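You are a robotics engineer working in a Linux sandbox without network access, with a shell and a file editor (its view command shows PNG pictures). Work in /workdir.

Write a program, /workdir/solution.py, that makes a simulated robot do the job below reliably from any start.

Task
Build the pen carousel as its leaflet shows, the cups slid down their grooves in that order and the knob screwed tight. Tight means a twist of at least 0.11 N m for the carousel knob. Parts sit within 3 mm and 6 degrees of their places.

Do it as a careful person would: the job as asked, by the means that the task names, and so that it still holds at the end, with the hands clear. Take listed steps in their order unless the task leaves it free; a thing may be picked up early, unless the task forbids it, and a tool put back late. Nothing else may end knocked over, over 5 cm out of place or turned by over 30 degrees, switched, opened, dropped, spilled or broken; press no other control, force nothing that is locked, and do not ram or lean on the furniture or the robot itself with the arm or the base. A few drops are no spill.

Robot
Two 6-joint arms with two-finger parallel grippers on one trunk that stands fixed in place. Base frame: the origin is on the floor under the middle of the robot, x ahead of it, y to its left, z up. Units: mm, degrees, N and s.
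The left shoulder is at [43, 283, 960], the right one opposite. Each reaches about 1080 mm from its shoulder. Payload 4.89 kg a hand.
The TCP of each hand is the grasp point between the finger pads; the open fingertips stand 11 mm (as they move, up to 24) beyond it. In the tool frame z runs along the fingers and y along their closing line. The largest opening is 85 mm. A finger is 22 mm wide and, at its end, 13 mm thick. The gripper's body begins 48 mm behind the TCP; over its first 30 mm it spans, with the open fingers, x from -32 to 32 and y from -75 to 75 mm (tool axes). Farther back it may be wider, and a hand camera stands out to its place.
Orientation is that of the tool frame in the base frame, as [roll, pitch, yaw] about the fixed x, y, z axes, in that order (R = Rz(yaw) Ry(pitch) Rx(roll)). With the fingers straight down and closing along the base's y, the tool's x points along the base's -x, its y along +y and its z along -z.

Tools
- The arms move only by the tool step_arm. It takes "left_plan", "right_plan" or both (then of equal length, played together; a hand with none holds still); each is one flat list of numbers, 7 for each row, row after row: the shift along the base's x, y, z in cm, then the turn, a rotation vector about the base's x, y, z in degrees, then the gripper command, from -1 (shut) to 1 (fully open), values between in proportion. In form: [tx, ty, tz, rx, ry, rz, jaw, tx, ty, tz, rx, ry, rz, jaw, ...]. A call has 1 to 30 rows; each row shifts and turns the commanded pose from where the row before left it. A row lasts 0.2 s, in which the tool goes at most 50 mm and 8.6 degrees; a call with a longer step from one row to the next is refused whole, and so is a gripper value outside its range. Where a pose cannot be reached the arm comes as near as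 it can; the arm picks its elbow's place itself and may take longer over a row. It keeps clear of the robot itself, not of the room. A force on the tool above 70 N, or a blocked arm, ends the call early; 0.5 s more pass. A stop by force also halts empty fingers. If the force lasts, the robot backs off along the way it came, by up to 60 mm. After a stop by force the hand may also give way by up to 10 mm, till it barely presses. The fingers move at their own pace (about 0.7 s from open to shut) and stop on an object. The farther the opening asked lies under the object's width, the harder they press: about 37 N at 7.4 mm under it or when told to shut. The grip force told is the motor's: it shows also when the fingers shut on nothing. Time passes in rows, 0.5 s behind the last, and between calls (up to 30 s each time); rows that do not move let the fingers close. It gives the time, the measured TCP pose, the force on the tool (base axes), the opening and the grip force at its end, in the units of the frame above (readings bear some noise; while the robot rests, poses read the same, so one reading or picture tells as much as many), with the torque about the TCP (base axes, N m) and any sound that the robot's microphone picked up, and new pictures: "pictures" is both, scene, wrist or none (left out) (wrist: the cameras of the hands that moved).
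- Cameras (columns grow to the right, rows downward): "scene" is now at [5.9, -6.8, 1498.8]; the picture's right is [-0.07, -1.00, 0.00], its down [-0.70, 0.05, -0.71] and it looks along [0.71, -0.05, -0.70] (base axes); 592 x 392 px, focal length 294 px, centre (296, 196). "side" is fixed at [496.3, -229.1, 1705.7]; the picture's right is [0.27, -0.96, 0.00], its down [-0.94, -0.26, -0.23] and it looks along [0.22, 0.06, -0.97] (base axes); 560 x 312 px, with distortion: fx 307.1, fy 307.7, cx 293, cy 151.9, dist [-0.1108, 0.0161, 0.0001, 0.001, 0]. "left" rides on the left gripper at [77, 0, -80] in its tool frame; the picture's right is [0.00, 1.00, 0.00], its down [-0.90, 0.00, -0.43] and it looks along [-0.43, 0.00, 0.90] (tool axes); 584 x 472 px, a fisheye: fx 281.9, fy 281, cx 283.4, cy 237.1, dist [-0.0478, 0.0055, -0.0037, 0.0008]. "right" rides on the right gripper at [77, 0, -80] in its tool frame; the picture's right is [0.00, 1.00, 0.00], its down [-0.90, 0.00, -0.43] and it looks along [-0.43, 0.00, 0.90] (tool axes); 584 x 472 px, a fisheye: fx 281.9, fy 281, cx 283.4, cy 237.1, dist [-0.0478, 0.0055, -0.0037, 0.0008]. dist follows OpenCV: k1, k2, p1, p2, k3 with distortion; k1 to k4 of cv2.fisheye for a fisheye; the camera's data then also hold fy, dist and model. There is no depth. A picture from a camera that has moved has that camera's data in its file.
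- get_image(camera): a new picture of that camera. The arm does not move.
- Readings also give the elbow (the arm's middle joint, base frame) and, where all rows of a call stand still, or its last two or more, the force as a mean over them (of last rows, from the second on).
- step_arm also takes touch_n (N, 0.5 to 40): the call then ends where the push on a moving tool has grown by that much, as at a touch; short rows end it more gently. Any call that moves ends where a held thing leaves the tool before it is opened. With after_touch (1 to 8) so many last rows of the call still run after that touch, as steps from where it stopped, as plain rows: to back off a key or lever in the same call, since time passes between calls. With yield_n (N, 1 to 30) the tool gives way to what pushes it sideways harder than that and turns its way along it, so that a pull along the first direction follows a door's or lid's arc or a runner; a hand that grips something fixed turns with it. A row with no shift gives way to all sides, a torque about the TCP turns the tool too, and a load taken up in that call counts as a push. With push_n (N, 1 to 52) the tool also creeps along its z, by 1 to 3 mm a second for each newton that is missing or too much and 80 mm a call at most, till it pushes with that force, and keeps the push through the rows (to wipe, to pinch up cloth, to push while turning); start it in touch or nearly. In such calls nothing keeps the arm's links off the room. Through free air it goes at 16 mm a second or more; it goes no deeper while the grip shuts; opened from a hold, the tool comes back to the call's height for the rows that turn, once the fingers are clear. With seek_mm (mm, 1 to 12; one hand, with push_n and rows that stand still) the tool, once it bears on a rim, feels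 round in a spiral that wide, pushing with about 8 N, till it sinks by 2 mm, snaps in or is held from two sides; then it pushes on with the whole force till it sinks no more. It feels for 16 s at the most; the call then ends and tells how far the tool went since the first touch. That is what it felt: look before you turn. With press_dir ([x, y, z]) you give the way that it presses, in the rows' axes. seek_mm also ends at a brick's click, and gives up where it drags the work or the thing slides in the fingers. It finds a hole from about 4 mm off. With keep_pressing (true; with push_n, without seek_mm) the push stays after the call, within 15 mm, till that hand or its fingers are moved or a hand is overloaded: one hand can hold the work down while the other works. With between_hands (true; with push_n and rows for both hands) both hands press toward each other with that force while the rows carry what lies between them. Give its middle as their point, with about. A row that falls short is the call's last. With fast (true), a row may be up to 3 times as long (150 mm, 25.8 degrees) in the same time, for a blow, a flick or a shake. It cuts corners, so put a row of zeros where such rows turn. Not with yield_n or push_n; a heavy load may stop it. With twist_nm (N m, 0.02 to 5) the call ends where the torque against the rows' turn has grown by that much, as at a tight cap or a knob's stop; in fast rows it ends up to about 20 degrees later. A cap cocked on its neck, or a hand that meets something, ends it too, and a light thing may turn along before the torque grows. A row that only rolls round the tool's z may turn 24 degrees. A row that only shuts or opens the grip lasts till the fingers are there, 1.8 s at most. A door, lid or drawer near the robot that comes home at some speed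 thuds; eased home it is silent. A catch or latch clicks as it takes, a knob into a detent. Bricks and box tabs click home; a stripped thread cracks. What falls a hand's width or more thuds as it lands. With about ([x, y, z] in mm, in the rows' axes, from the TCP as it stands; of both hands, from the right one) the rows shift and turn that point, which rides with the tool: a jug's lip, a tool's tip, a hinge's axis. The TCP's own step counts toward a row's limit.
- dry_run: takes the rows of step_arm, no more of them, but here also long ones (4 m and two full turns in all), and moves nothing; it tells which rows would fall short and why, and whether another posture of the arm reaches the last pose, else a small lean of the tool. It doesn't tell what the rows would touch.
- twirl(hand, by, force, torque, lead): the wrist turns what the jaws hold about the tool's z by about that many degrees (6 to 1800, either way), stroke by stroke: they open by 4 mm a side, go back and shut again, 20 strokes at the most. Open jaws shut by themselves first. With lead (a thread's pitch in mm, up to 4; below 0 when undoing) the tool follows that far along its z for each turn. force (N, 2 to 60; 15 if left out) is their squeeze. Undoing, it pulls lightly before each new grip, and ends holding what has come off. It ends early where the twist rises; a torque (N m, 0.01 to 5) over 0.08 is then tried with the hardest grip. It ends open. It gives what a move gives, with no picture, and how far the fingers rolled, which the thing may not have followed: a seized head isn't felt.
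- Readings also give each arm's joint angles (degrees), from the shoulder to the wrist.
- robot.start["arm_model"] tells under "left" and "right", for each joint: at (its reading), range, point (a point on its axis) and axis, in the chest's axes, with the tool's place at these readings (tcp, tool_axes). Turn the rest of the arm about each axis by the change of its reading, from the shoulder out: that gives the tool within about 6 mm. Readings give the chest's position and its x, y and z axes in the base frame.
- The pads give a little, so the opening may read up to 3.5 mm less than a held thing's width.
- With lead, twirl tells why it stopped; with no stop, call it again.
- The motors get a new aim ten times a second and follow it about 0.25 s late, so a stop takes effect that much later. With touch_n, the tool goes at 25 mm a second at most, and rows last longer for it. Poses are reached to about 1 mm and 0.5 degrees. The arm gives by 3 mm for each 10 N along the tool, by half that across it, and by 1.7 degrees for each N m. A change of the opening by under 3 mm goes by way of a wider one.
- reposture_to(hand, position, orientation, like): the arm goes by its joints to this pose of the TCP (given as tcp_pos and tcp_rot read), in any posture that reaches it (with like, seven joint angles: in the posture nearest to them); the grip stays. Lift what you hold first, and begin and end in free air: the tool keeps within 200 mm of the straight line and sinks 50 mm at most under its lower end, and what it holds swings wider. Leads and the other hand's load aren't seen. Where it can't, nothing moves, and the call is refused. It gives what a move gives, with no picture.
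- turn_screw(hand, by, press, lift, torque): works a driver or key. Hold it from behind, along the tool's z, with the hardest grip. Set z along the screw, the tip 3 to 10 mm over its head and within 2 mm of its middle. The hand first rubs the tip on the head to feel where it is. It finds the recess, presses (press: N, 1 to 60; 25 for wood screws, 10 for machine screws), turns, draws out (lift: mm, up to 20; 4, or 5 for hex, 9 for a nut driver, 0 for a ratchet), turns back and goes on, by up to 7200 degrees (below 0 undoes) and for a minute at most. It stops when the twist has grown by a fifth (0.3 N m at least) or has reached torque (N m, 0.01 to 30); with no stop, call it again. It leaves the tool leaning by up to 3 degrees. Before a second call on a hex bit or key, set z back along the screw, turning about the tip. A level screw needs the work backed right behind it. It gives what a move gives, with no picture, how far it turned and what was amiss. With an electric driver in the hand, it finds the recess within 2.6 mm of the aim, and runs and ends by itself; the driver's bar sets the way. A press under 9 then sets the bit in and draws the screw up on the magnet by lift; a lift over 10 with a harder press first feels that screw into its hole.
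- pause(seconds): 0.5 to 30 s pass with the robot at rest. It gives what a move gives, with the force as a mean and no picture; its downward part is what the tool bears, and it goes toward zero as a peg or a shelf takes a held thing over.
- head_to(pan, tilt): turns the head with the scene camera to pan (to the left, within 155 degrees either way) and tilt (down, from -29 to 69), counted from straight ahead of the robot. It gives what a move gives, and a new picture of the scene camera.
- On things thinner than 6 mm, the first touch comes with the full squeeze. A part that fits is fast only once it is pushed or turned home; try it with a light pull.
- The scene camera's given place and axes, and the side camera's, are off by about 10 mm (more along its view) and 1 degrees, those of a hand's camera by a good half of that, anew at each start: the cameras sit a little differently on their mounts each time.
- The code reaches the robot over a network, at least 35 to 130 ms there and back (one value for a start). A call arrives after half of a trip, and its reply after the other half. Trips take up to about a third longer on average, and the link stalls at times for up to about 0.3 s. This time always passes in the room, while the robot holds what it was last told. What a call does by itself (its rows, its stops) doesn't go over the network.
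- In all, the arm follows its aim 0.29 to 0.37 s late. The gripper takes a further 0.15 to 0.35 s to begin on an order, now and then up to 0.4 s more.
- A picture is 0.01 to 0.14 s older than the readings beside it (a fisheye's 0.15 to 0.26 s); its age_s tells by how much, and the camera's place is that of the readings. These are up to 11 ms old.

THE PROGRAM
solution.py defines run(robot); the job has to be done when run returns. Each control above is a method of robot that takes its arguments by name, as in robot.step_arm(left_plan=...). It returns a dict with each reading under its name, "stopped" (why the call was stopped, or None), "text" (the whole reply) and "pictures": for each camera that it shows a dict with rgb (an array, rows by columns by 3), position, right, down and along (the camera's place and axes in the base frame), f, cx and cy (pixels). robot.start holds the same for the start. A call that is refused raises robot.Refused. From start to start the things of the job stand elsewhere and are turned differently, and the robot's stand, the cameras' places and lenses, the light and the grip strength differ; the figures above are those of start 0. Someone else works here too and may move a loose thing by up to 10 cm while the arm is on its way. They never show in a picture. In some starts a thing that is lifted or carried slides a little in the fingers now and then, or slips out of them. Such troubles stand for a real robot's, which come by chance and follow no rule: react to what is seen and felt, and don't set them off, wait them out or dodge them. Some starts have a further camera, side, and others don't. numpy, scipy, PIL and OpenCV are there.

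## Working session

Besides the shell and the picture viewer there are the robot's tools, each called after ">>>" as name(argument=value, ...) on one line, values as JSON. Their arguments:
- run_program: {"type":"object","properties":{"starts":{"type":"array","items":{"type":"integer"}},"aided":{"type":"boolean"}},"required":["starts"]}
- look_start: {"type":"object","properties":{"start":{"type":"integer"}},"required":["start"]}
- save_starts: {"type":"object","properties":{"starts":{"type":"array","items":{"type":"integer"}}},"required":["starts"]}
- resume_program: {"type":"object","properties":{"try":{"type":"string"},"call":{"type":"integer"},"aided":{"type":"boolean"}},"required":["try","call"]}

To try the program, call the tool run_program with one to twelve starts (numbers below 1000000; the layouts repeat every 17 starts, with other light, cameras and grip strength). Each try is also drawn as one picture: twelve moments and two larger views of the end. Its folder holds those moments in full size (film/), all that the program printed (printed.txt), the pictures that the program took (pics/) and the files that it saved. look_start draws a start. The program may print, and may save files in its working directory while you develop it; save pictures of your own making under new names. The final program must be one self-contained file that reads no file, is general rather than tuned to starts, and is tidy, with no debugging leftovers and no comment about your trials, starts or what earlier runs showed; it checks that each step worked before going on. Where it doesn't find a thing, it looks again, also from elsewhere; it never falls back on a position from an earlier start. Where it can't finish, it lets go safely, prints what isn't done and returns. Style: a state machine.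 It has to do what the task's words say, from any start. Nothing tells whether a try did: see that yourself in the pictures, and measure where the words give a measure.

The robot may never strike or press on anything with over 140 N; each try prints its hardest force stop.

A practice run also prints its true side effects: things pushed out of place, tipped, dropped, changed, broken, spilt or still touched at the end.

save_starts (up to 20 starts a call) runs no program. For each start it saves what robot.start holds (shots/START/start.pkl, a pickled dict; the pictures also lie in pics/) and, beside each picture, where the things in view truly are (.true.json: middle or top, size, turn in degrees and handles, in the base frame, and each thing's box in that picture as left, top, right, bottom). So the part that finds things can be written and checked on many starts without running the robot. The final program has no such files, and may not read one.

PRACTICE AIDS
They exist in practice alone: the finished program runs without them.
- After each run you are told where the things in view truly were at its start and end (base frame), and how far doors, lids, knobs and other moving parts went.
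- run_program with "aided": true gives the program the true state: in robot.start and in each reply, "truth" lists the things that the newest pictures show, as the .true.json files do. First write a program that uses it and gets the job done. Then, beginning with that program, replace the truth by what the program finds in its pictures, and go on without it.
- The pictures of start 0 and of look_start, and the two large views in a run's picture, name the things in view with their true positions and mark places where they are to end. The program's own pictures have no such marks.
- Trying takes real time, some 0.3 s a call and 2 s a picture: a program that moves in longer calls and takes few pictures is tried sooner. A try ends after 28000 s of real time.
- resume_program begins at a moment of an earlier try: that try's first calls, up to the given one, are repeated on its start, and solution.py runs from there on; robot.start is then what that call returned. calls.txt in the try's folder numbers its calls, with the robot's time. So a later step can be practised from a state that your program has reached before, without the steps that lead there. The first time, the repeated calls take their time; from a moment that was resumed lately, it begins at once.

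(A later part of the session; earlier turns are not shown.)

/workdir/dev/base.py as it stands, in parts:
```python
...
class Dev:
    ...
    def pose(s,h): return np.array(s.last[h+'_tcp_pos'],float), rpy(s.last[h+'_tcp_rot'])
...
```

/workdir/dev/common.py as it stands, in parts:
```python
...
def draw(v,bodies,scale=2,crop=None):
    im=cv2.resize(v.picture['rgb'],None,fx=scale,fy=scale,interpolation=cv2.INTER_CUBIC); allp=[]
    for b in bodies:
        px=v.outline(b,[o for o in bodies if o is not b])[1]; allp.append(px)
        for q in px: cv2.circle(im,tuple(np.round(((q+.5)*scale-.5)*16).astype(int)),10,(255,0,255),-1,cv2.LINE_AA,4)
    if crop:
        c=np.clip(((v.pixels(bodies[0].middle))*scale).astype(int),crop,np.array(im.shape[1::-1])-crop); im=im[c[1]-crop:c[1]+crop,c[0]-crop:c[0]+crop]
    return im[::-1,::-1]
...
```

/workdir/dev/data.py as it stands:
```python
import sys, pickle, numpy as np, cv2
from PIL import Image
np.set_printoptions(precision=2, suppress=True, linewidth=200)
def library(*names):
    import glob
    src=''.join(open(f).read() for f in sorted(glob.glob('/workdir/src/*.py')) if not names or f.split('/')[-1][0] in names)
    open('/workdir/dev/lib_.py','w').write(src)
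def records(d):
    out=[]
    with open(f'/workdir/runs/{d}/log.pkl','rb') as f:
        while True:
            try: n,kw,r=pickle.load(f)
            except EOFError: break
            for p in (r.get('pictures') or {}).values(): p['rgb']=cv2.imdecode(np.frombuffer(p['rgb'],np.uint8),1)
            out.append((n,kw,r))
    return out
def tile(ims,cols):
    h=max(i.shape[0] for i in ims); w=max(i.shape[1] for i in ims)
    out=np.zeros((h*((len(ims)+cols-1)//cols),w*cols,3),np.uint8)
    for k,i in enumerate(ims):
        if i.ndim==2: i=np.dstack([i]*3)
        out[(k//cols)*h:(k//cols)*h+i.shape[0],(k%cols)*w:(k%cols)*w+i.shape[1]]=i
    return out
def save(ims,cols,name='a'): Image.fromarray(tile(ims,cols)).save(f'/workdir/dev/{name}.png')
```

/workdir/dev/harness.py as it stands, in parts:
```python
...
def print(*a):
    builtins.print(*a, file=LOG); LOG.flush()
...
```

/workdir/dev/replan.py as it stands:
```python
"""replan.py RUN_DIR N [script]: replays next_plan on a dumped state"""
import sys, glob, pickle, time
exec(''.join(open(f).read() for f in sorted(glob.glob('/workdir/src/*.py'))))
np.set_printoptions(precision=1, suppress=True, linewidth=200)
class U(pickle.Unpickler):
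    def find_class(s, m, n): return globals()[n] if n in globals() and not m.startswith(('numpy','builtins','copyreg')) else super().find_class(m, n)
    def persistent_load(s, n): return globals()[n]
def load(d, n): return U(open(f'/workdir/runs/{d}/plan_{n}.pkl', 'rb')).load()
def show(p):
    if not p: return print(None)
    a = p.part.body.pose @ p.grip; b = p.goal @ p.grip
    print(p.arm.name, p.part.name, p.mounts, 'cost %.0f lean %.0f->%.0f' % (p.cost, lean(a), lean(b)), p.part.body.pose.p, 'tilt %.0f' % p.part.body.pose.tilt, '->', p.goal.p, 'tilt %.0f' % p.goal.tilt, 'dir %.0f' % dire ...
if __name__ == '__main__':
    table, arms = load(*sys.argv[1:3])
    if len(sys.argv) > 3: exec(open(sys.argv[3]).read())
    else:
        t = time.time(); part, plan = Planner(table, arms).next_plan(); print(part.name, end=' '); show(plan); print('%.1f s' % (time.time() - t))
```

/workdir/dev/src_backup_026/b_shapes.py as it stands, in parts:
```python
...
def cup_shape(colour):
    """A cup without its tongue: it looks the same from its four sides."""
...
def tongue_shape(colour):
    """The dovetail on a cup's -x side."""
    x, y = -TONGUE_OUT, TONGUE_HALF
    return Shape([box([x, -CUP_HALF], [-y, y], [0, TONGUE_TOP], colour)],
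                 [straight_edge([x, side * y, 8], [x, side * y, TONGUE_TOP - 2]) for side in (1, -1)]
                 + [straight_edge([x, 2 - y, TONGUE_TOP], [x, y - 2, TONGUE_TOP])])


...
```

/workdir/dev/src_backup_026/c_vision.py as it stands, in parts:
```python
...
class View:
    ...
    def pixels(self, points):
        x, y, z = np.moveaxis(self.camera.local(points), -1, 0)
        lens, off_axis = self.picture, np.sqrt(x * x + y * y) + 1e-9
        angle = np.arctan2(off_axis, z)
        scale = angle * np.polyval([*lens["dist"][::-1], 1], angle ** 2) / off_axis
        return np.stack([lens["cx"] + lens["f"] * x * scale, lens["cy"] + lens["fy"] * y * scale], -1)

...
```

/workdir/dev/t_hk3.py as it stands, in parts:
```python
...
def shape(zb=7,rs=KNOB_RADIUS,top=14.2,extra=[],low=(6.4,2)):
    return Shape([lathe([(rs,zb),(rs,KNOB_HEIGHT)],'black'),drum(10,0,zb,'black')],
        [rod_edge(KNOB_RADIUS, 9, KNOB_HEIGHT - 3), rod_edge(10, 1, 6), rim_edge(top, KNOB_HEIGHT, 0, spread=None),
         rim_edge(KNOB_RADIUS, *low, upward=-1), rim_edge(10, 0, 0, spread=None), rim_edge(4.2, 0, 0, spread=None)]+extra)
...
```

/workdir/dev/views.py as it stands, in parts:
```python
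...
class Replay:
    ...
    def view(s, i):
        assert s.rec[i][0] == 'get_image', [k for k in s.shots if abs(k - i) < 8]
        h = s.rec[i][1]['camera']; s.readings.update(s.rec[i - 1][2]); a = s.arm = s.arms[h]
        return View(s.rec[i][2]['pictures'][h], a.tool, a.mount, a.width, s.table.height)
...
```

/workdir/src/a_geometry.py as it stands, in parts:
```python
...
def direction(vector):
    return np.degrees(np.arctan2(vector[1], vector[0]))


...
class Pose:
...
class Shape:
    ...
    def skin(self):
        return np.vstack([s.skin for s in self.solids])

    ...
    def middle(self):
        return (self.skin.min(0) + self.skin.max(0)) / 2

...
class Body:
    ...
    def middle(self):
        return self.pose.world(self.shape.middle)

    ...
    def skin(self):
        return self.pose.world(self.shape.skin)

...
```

```bash
cd /workdir; cat src/c_vision.py; cat src/b_shapes.py
```

```text
# ------------------------------------------------------------------ pictures

WORK_AREA = ((540, 1080), (-560, 380))    # x and y of the table that the hands can serve
MIDDLE_OF_TABLE = grid(np.arange(680, 900, 12), np.arange(-330, 200, 12), [0])
HUES = {"red": 4, "brass": 41, "yellow": 45, "teal": 175, "blue": 225}
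SHADES = {"black": (0.85, 0.5), "grey": (1.05, 0.65), "white": (0.95, 1.4)}    # brightness: not yet, fully
FINE = (3, 3, 2, 2, 1.5, 1.5)    # how many pixels away edges are sought in the rounds of a fit
COARSE = (9, 4, *FINE)


def ramp(values, low, high):
    return np.clip((values - low) / (high - low), 0, 1)


def sample(image, pixels):
    """The image at the pixels, of any leading shape; zero outside it."""
    shape = (*pixels.shape[:-1], *image.shape[2:])
    if not pixels.size:
        return np.zeros(shape, np.float32)
    rows = pixels.reshape(len(pixels), -1, 2).astype(np.float32)
    return cv2.remap(image, rows, None, cv2.INTER_LINEAR).reshape(shape)


@dataclass(eq=False)
class Mount:
    """A hand camera's pose in the tool frame."""
    pose: Pose


class View:
    """A hand camera's picture, with the pose of the tool that took it."""

    def __init__(self, picture, pose, mount, opening, table):
        self.picture, self.pose, self.mount, self.table = picture, pose, mount, table
        self.hiding = [Body(Shape(gripper_shape(round(opening)).solids[3:]), pose)]
        self.colour_maps = {}

    @property
    def camera(self):
        return self.pose @ self.mount.pose

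    @cached_property
    def image(self):
        return cv2.GaussianBlur(self.picture["rgb"].astype(np.float32), (0, 0), 0.6)

    @cached_property
    def grain(self):
        """The edges' directions as doubled angles: length 1 at a clear edge, 0 on a plain face."""
        levels = cv2.GaussianBlur(np.sqrt(self.image + 8), (0, 0), 0.6)
        gx, gy = cv2.Sobel(levels, -1, 1, 0), cv2.Sobel(levels, -1, 0, 1)
        xx, yy, xy = (gx * gx).sum(2), (gy * gy).sum(2), (gx * gy).sum(2)
        return np.dstack([xx - yy, 2 * xy]) / (xx + yy + 1.5)[..., None]

    @cached_property
    def hsv(self):
        """The picture's colours, balanced so that the table is grey and has brightness 1."""
        points = MIDDLE_OF_TABLE + self.table * UP
        colours = sample(self.image, self.pixels(points[self.shows(points)]))
        colours = colours[np.ptp(colours, axis=1) < 0.25 * colours.max(1, initial=1)]
        grey = np.median(colours, 0) if len(colours) > 20 else np.full(3, 120)
        return cv2.cvtColor((self.image / grey).astype(np.float32), cv2.COLOR_RGB2HSV)

    def colour_map(self, colour):
        """How well each pixel has the colour, from 0 to 1."""
        if colour not in self.colour_maps:
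            hue, saturation, value = cv2.split(self.hsv)
            if colour in HUES:
                match = ramp(np.abs(wrap(hue - HUES[colour])), 22, 12) * ramp(saturation, 0.28, 0.45)
            else:
                match = ramp(value, *SHADES[colour]) * ramp(saturation, 0.3, 0.18)
            self.colour_maps[colour] = match
        return self.colour_maps[colour]

    def pixels(self, points):
        x, y, z = np.moveaxis(self.camera.local(points), -1, 0)
        lens, off_axis = self.picture, np.sqrt(x * x + y * y) + 1e-9
        angle = np.arctan2(off_axis, z)
        scale = angle * np.polyval([*lens["dist"][::-1], 1], angle ** 2) / off_axis
        return np.stack([lens["cx"] + lens["f"] * x * scale, lens["cy"] + lens["fy"] * y * scale], -1)

    def pixel_slopes(self, points):
        """How the points' pixels change per millimetre along x, y and z."""
        return (self.pixels(points + 0.1 * np.eye(3)[:, None]) - self.pixels(points)) / 0.1

    def shows(self, points, others=()):
        """Which points lie in the picture, hidden neither by the fingers nor by the other bodies."""
        eye, pixels = self.camera.p, self.pixels(points)
        size = np.array(self.picture["rgb"].shape[1::-1])
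        shown = (np.abs(pixels - size / 2) < size / 2 - 6).all(1)
        shown &= np.linalg.norm(pixels - size / 2, axis=1) < 0.47 * size[0]
        shown &= self.camera.local(points)[:, 2] > 20
        for body in (*self.hiding, *others):
            shown[shown] = ~body.hides(points[shown], eye, skin=0.2)
        return shown

    def outline(self, body, others=()):
        """The points of the body's edges that should show, their pixels and the normals there."""
        points, tangents = body.shape.outline(body.pose.local(self.camera.p))
        points, tangents = body.pose.world(points), tangents @ body.pose.R.T
        shown = self.shows(points, others)
        points, tangents = points[shown], tangents[shown]
        pixels = self.pixels(points)
        along = unit(self.pixels(points + 0.1 * tangents) - pixels)
        return points, pixels, along[:, ::-1] * [1, -1]

    def agreement(self, pixels, normals):
        """How well the picture has edges with these normals at the pixels, and none where there is no normal."""
        doubled = np.stack([normals[:, 0] ** 2 - normals[:, 1] ** 2, 2 * normals[:, 0] * normals[:, 1]], 1)
        grain = sample(self.grain, pixels)
        agreement, plain = grain[..., 0] * doubled[:, 0] + grain[..., 1] * doubled[:, 1], ~normals.any(1)
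        agreement[..., plain] = 0.9 - 1.5 * np.linalg.norm(grain[..., plain, :], axis=-1)
        return agreement

    def nearest_edges(self, pixels, normals, reach):
        """How far along each normal the likeliest edge lies, and how strong it is."""
        offsets = np.arange(-reach - 1, reach + 1.01, 0.5)
        line = pixels[:, None] + offsets[:, None] * normals[:, None]
        beside = (normals[:, ::-1] * [1, -1])[:, None]
        profile = sum(sample(self.image, line + k * beside) for k in (-1, 0, 1)) / 3
        slope, offsets = np.linalg.norm(profile[:, 2:] - profile[:, :-2], axis=-1), offsets[2:-2]
        left, centre, right = slope[:, :-2], slope[:, 1:-1], slope[:, 2:]
        merit = (centre > left) * (centre >= right) * np.sqrt(centre) * np.exp(-(offsets / reach) ** 2)
        best = np.arange(len(pixels)), merit.argmax(1)
        bend = np.minimum(left[best] - 2 * centre[best] + right[best], -1e-6)
        between = np.clip(0.25 * (left[best] - right[best]) / bend, -0.25, 0.25)
        return offsets[best[1]] + between, centre[best] * (merit[best] > 0)


class Prior:
    """Where a pose is expected, with the spread of its three shifts and three turns about the axes."""

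    def __init__(self, pose, spread, axes=np.eye(3)):
        scale = np.kron(np.eye(2), axes.T) / np.array(spread, float)[:, None]
        self.pose, self.weight = pose, scale.T @ scale


def edge_equations(view, body, reach, others):
    """The pixel distances from a body's outline to the picture's edges, their weights, and how
    they change with the poses of the body, the tool and the camera's mount. With a long reach,
    the outline first slides as a whole to where it suits the picture best."""
    points, pixels, normals = view.outline(body, others)
    slide, trust = np.zeros(2), 1.0
    if reach > 3 and len(points):
        slides = grid(*[np.arange(-reach, reach + 1)] * 2)
        scores = view.agreement(pixels[::3] + slides[:, None], normals[::3]).mean(1)
        slide, trust, reach = slides[scores.argmax()], ramp(scores.max(), 0.2, 0.5), 3
    misses, strength = view.nearest_edges(pixels + slide, normals, reach)
    weights = trust * ramp(strength, 2, 15) / (1 + (misses / (0.4 * reach)) ** 2) / (0.45 * reach) ** 2
    misses += normals @ slide
    slopes = (view.pixel_slopes(points) * normals).sum(-1).T

    def change(origin, axes=np.eye(3)):
        return np.hstack([slopes @ axes, np.radians(np.cross(points - origin, slopes)) @ axes])
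    return misses, weights, {body: change(body.pose.p), view: -change(view.pose.p),
                             view.mount: -change(view.camera.p, view.pose.R)}


def fit(bodies, views, priors, reaches, others=()):
    """Moves all that has a prior (bodies, views, mounts) until the outlines lie on the edges."""
    slots = {thing: slice(6 * k, 6 * k + 6) for k, thing in enumerate(priors)}
    for reach in reaches:
        normal, pull = np.zeros((6 * len(slots),) * 2), np.zeros(6 * len(slots))
        for thing, prior in priors.items():
            normal[slots[thing], slots[thing]] += prior.weight
            pull[slots[thing]] += prior.weight @ prior.pose.step_from(thing.pose)
        for view, body in itertools.product(views, bodies):
            rest = [other for other in (*bodies, *others) if other is not body]
            misses, weights, changes = edge_equations(view, body, reach, rest)
            free = [(slots[thing], change) for thing, change in changes.items() if thing in slots]
            for rows, change in free:
                pull[rows] += change.T @ (weights * misses)
                for columns, other in free:
                    normal[rows, columns] += change.T @ (weights[:, None] * other)
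        step = np.linalg.solve(normal, pull)
        for thing, slot in slots.items():
            thing.pose = thing.pose.nudged(step[slot])


def search(shape, poses, shifts, views, others=(), each_alone=False):
    """For each pose, its best shift by the agreement of the outline: (agreement, pose), best first.
    Views that are not calibrated yet each choose a shift alone."""
    found = []
    for pose in poses:
        sums, count = [], 10
        for view in views:
            points, pixels, normals = view.outline(Body(shape, pose), others)
            some = slice(0, None, len(points) // 70 + 1)
            moved = pixels[some] + np.tensordot(shifts, view.pixel_slopes(points[some]), 1)
            sums.append(view.agreement(moved, normals[some]).sum(1))
            count += len(points[some])
        if each_alone:
            score, shift = np.max(sums, 1).sum(), np.median(shifts[np.argmax(sums, 1)], 0)
        else:
            score, shift = np.sum(sums, 0).max(), shifts[np.sum(sums, 0).argmax()]
        found.append((score / count, pose.shifted(shift)))
    return sorted(found, key=itemgetter(0), reverse=True)


def edge_support(body, views, others=()):
    """How well the pictures show the body's outline, from about 0 to 1."""
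    return np.concatenate([np.zeros(10), *(view.agreement(*view.outline(body, others)[1:]) for view in views)]).mean()


def colour_support(body, views, others=()):
    """How well the pictures show the body's colours, from 0 to 1."""
    points, names, matches = body.pose.world(body.shape.faces[0]), body.shape.faces[1], [np.zeros(3)]
    for view in views:
        shown = view.shows(points, (body, *others))
        for colour in set(names):
            matches.append(sample(view.colour_map(colour), view.pixels(points[shown & (names == colour)])))
    return np.concatenate(matches).mean()


def is_shown(body, views, others, least):
    return edge_support(body, views, others) > least and colour_support(body, views, others) > 0.25


def blobs(shape, views, table, count):
    """The places on the table where the shape's colours stand out most from their surroundings."""
    xs, ys = (np.arange(*span, 9.0) for span in WORK_AREA)
    places = grid(xs, ys, [table]).astype(np.float32)
    outermost = np.argsort(-np.linalg.norm(shape.faces[0][:, :2], axis=1))[:60:2]
    points, names = shape.faces[0][outermost] * [0.85, 0.85, 1], shape.faces[1][outermost]
    around = (np.linalg.norm(shape.skin[:, :2], axis=1).max() + 12) * circle_points(12)
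    total, seen = np.zeros(len(places)), np.full(len(places), 0.7)
    for view in views:
        shown = view.shows(places + shape.middle)
        seen += shown
        for colour in set(names):
            inside, outside = (sample(view.colour_map(colour), view.pixels(places[shown, None] + offsets)).mean(1)
                               for offsets in (points[names == colour], around))
            total[shown] += (inside - outside) * np.mean(names == colour)
    contrast = (total / seen).reshape(len(xs), len(ys))
    peaks = np.flatnonzero((contrast == ndimage.maximum_filter(contrast, 7)) & (contrast > 0.08))
    return places[peaks[np.argsort(-contrast.flat[peaks])[:count]]].astype(float)


def tongue_evidence(view, cup, colour, others):
    """Above 0 if the view shows a tongue on the cup's -x side, by its creases or its bulge; below 0 if none."""
    tongue, own = Body(tongue_shape(colour), cup.pose), view.outline(cup)[1]
    if len(own) < 20:
        return 0
    _, pixels, normals = view.outline(tongue, (cup, *others))
    apart = np.linalg.norm(pixels[:, None] - own, axis=2).min(1) > 3.5
    creases = view.agreement(pixels[apart], normals[apart]) - 0.33
    ridge = cup.pose.world(grid([1.5 - TONGUE_OUT], np.linspace(-6, 6, 4), np.linspace(8, TONGUE_TOP - 3, 12)))
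    pixels = view.pixels(ridge[view.shows(ridge, (cup, *others))])
    hull = cv2.convexHull(view.pixels(cup.skin).astype(np.float32))
    beside = np.array([cv2.pointPolygonTest(hull, tuple(pixel), True) < -1.2 for pixel in pixels], bool)
    bulge = sample(view.colour_map(colour), pixels[beside]) - 0.5
    slant = np.linalg.norm(np.cross(unit(cup.middle - view.camera.p), cup.pose.R[:, 2]))
    return ramp(slant, 0.25, 0.45) * (creases.sum() / max(len(creases), 25) + bulge.sum() / max(len(bulge), 20))


def mouth_evidence(view, cup, colour, others):
    """Above 0 if the cup's top shows the edges and shades of an opening; below 0 if it is a plain face."""
    span = np.linspace(-19, 19, 12)
    points = cup.pose.world(grid(span, span, [CUP_HEIGHTS[colour]]))
    shown = view.shows(points, others)
    if shown.mean() < 0.8 or unit(view.camera.p - points.mean(0)) @ cup.pose.R[:, 2] < 0.3:
        return 0
    pixels = view.pixels(points[shown])
    dark, bright = np.percentile(sample(view.image, pixels).max(1), [5, 95])
    return 2 * (np.linalg.norm(sample(view.grain, pixels), axis=1).mean() - dark / max(bright, 1))


def facing_votes(cup, colour, views, others):
    """The evidence in the views for each of a cup's facings."""
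    turned, votes = [cup.at(cup.pose @ facing) for facing in facings(colour)], np.zeros(8)
    for view in views:
        upright = mouth_evidence(view, turned[0], colour, others) - mouth_evidence(view, turned[4], colour, others)
        evidence = np.repeat([min(upright, 0), min(-upright, 0)], 4)
        evidence = evidence + [tongue_evidence(view, body, colour, others) for body in turned]
        votes += ramp(np.linalg.norm(cup.middle - view.camera.p), 600, 300) * evidence
    return votes


# ------------------------------------------------------------------ the kit and the gripper
# Each part's origin lies in the middle of its underside.

FOOT_RADIUS, FOOT_TOP, POST_TOP = 70.0, 16.0, 151.0
RING_RADIUS, RING_HEIGHT = 20.9, 8.7
PLATE_RADIUS, PLATE_TOP, HUB_HALF, HUB_TOP, SLEEVE_RADIUS, SLEEVE_TOP = 83.6, 4.5, 25.8, 59.6, 10.7, 112.0
CUP_HALF, TONGUE_OUT, TONGUE_HALF, TONGUE_TOP, CUP_ORBIT = 24.8, 30.9, 7.85, 55.0, 51.0
KNOB_RADIUS, KNOB_HEIGHT, KNOB_SEAT, THREAD_LENGTH, THREAD_PITCH = 15.9, 25.2, 138.0, 9.0, 1.25
CUP_HEIGHTS = {"red": 100.0, "yellow": 88.0, "teal": 76.0, "blue": 64.0}   # counter-clockwise from above
QUARTERS = [spin(90 * k) for k in range(4)]
SPREAD = 17    # how much wider than a part the fingers open


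def foot_shape():
    return Shape(
        [drum(FOOT_RADIUS, 0, FOOT_TOP, "grey"), drum(5, FOOT_TOP, POST_TOP, "grey")],
        [rim_edge(FOOT_RADIUS, 13.2), rim_edge(FOOT_RADIUS, 3, slope=-45),
         rod_edge(4.85, FOOT_TOP + 10, 137), rod_edge(4, 141, POST_TOP - 2), rim_edge(4, POST_TOP, 0.8)])


def ring_shape():
    return Shape(
        [drum(RING_RADIUS, 0, RING_HEIGHT, "brass")],
        [rim_edge(20.75, RING_HEIGHT, spread=None), rim_edge(RING_RADIUS, 0, 0.5, slope=-45),
         rim_edge(5.7, RING_HEIGHT, spread=None)])


def turntable_shape():
    a = HUB_HALF
    edges = [rim_edge(PLATE_RADIUS, PLATE_TOP, spread=None),
             rod_edge(SLEEVE_RADIUS, HUB_TOP + 3, SLEEVE_TOP - 3), rim_edge(SLEEVE_RADIUS, SLEEVE_TOP, 1),
             rim_edge(5.2, SLEEVE_TOP, spread=None)]
    for Q in QUARTERS:
        edges += [straight_edge(Q @ [a, a, 7], Q @ [a, a, HUB_TOP - 2], 0, Q @ [1, 1, 0], 45),
                  straight_edge(Q @ [a - 6, -5, HUB_TOP], Q @ [a - 6, 5, HUB_TOP])]
        for side in (1, -1):
            edges += [straight_edge(Q @ [a, side * 9, HUB_TOP], Q @ [a, side * (a - 2), HUB_TOP]),
                      straight_edge(Q @ [a, side * 5.6, 8], Q @ [a, side * 5.6, HUB_TOP - 3])]
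    return Shape([drum(PLATE_RADIUS, 0, PLATE_TOP, "white"), box([-a, a], [-a, a], [0, HUB_TOP], "white"),
                  drum(SLEEVE_RADIUS, HUB_TOP, SLEEVE_TOP, "white")], edges)


def cup_shape(colour):
    """A cup without its tongue: it looks the same from its four sides."""
    top, a, corner, fillet, wall = CUP_HEIGHTS[colour], CUP_HALF, 5.0, 0.8, 2.9
    b, outer, inner = a - corner, a - fillet, a - wall + fillet
    edges = []
    for Q in QUARTERS:
        edges.append(straight_edge(Q @ [b, b, 4], Q @ [b, b, top - 4], corner, Q @ [1, 1, 0], 45))
        for x, z, facing in ((outer, top - fillet, [1, 0, 1]), (inner, top - fillet, [-1, 0, 1]),
                             (outer, 2.2, [1, 0, -1])):
            edges.append(straight_edge(Q @ [x, 1 - b, z], Q @ [x, b - 1, z], fillet, Q @ facing, 45))
    corners = [Q @ [a, side * (a - 3), z] for Q in QUARTERS for side in (1, -1) for z in (0, top)]
    return Shape([Solid(corners, colour)], edges)


@lru_cache(maxsize=None)
def tongue_shape(colour):
    """The dovetail on a cup's -x side."""
    x, y = -TONGUE_OUT, TONGUE_HALF
    return Shape([box([x, -CUP_HALF], [-y, y], [0, TONGUE_TOP], colour)],
                 [straight_edge([x, side * y, 8], [x, side * y, TONGUE_TOP - 2]) for side in (1, -1)]
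                 + [straight_edge([x, 2 - y, TONGUE_TOP], [x, y - 2, TONGUE_TOP])])


@lru_cache(maxsize=None)
def facings(colour):
    """The eight poses in which a cup without its tongue fills the same space; four are upside down."""
    return [end @ Pose(R=Q) for end in (Pose(), Pose(CUP_HEIGHTS[colour] * UP, turn([180, 0, 0]))) for Q in QUARTERS]


def knob_shape():
    r, top, collar, low, high = KNOB_RADIUS, KNOB_HEIGHT, 5.0, 8.0, 22.5
    return Shape(
        [lathe([(10, collar), (r, low - 1), (r, high), (14, top)], "black"), drum(10, 0, collar, "black")],
        [rim_edge(14, top, spread=None), plain_face(grid(*[np.linspace(-8, 8, 4)] * 2, [top]), UP),
         rim_edge(r, high, slope=17, spread=17), rod_edge(r, low + 1, high - 1), rim_edge(r, low, slope=-30, spread=30),
         rod_edge(10, 1, collar - 1), rim_edge(10, 0, spread=None), rim_edge(4.2, 0, spread=None)])


@dataclass(eq=False)
class Part:
    name: str
    plain: Shape          # its shape while it is not known which way it faces
    period: int           # the turn after which that shape looks the same again; 0 if it is round
    width: float          # between the pads
    grip: float           # the height of the point that the pads hold
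    depth: float          # how far the fingertips go past that point
    entry: float = 0.0    # its height over the table where it meets its mate
    seat: Pose = None     # its place in the foot's frame
    body: Body = None     # where it was seen last
    lost: bool = True
    votes: np.ndarray = None    # for a cup: the evidence for each of its facings, the likeliest first
    close_views: list = field(default_factory=list)    # taken to settle its facing

    @property
    def is_cup(self):
        return self.name.endswith("cup")

    @property
    def colour(self):
        return self.plain.solids[0].colour

    @property
    def opening(self):
        """A cup that has tumbled may have to be taken across its tongue."""
        return self.width + SPREAD + 6 * (self.is_cup and self.body.pose.tilt > 30)

    def distance(self, place):
        """How near it comes to a place, seen from above."""
        return np.hypot(*(self.body.skin - place)[:, :2].T).min()

    @property
    def facing_is_known(self):
        if not self.is_cup or len(self.close_views) > 4:
            return True
        return self.votes[0] - self.votes[1:].max() > (0.9 if self.votes[0] > 0.5 else 1.5)


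def kit():
    """The parts in the leaflet's order."""
    plate = FOOT_TOP + RING_HEIGHT
    cups = [Part(colour + " cup", cup_shape(colour), 90, 2 * CUP_HALF, height - 11, 11, plate + HUB_TOP,
                 Pose(R=Q) @ Pose([CUP_ORBIT, 0, plate + PLATE_TOP]))
            for Q, (colour, height) in zip(QUARTERS, CUP_HEIGHTS.items())]
    return [Part("foot", foot_shape(), 0, 10, POST_TOP - 18, 20),
            Part("ring", ring_shape(), 0, 2 * RING_RADIUS, RING_HEIGHT / 2, 10, POST_TOP, Pose(FOOT_TOP * UP)),
            Part("turntable", turntable_shape(), 90, 2 * SLEEVE_RADIUS, SLEEVE_TOP - 18, 20, POST_TOP, Pose(plate * UP)),
            *cups,
            Part("knob", knob_shape(), 0, 2 * KNOB_RADIUS, 16, 12, POST_TOP, Pose(KNOB_SEAT * UP))]


def fingertip(opening):
    """How far the fingertips stand beyond the TCP; they swing out as the gripper shuts."""
    return np.sqrt(57.15 ** 2 - (opening / 2 - 5.1) ** 2) - 32.2


@lru_cache(maxsize=None)
def gripper_shape(opening, trim=0):
    """Camera, plug, body, palm and fingers in the tool frame; trim shortens the fingertips."""
    tip, inner = fingertip(opening), opening / 2
    solids = [box([30, 92], [-16, 16], [-105, -66]), box([-62, -30], [-25, 25], [-105, -68]),
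              drum(40, -190, -80), box([-32, 32], [-42, 42], [-80, -48])]
    for side in (1, -1):
        solids.append(box([-11, 11], [side * inner, side * (inner + 13)], [tip - 38, tip - trim]))
        profile = [(inner, tip - 38), (inner + 14, tip - 32), (inner + 34, tip - 44), (72, -62), (72, -95), (10, -62)]
        solids.append(Solid([(x, side * y, z) for x in (-18, 18) for y, z in profile]))
    return Shape(solids)
```

```bash
cd /workdir; cat > /tmp/s1.py <<'E'
for n in (169,191,200,204,208,215,219,225,229,232,250,277):
    table, arms = load(sys.argv[1], n)
    c = table.loose[0]; P = c.body.pose
    print(n, P.p, 'mid', c.body.middle, 'tilt %.0f dir %.0f' % (P.tilt, direction(P.R[:,2])), 'x', np.round(P.R[:,0],2).tolist(), 'y', np.round(P.R[:,1],2).tolist(), 'low %.1f' % (c.body.skin[:,2].min()-table.height), c.facing_is_known)
E
python3 dev/replan.py 027_start154 169 /tmp/s1.py; python3 - <<'E'
import sys; sys.path.insert(0,'dev')
from data import records
r = records('027_start154')
print([i for i,x in enumerate(r) if x[0]=='get_image' and i>158][:30])
E
```

```text
169 [ 643.1 -132.5  753.1] mid [ 673.2 -107.6  773.6] tilt 62 dir 44 x [-0.69, 0.72, -0.01] y [-0.34, -0.32, 0.89] low 1.2 True
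191 [ 643.1 -132.5  753.1] mid [ 673.2 -107.6  773.6] tilt 62 dir 44 x [-0.69, 0.72, -0.01] y [-0.34, -0.32, 0.89] low 1.2 True
200 [ 647.1 -119.8  745.8] mid [682.  -94.3 754.4] tilt 78 dir 40 x [-0.66, 0.74, 0.12] y [-0.07, -0.23, 0.97] low -10.8 True
204 [ 643.9 -125.8  742.9] mid [677.2 -97.1 746.2] tilt 84 dir 44 x [-0.69, 0.65, 0.32] y [0.16, -0.29, 0.94] low -17.3 True
208 [ 640.9 -126.1  756.1] mid [674.5 -97.6 756.8] tilt 88 dir 44 x [-0.66, 0.66, 0.36] y [0.22, -0.29, 0.93] low -4.7 True
215 [ 639.5 -126.8  753. ] mid [672.1 -97.4 749.4] tilt 93 dir 46 x [-0.63, 0.65, 0.42] y [0.33, -0.26, 0.91] low -13.1 True
219 [ 644.9 -130.4  753.7] mid [ 678.2 -101.5  754.4] tilt 87 dir 45 x [-0.66, 0.64, 0.4] y [0.25, -0.31, 0.92] low -7.5 True
225 [ 639.4 -126.7  754.7] mid [672.7 -97.8 753.6] tilt 90 dir 44 x [-0.62, 0.63, 0.46] y [0.32, -0.33, 0.89] low -7.2 True
229 [ 643.9 -130.6  757.6] mid [ 677.2 -101.8  756.5] tilt 90 dir 44 x [-0.63, 0.64, 0.44] y [0.3, -0.32, 0.9] low -4.0 True
232 [ 644.2 -130.5  758.7] mid [ 677.6 -101.7  757.6] tilt 90 dir 44 x [-0.63, 0.64, 0.43] y [0.3, -0.31, 0.9] low -2.9 True
250 [ 643.9 -130.5  758.4] mid [ 677.2 -101.7  757.2] tilt 90 dir 44 x [-0.64, 0.65, 0.42] y [0.29, -0.3, 0.91] low -3.1 True
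277 [ 644.  -130.8  758. ] mid [ 677.4 -101.9  756.7] tilt 90 dir 44 x [-0.64, 0.65, 0.42] y [0.29, -0.3, 0.91] low -3.4 True
[165, 169, 176, 185, 191, 196, 200, 204, 208, 215, 219, 225, 229, 232, 235, 238, 241, 244, 247, 250, 253, 256, 259, 262, 265, 268, 271, 274, 277]
```

```bash
cd /workdir; cat > /tmp/v1.py <<'E'
import sys; sys.path.insert(0,'/workdir/dev')
import replan, views as V, numpy as np, cv2
from data import save, tile
R = V.Replay('027_start154')
ims=[]
for i in (165,169,196,200,204,208,219,229,247):
    table, arms = replan.load('027_start154', i if i not in (165,196) else {165:169,196:200}[i])
    c = table.loose[0]
    b = V.Body(V.cup_shape('yellow')+V.tongue_shape('yellow'), V.Pose(c.body.pose.p, c.body.pose.R))
    v = R.view(i)
    im = V.draw(v, [b], 3)[::-1, ::-1]
    u = (v.pixels(b.middle[None])[0]*3).astype(int)
    x0=int(np.clip(u[0]-200,0,im.shape[1]-400)); y0=int(np.clip(u[1]-200,0,im.shape[0]-400))
    im = np.ascontiguousarray(im[y0:y0+400, x0:x0+400]); cv2.putText(im,str(i),(5,20),0,0.7,(255,255,255),2)
    ims.append(im)
from PIL import Image
Image.fromarray(np.vstack([np.hstack(ims[k:k+3]) for k in (0,3,6)])).save('/workdir/dev/a.png')
E
python3 /tmp/v1.py
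```

```text
(no output)
```

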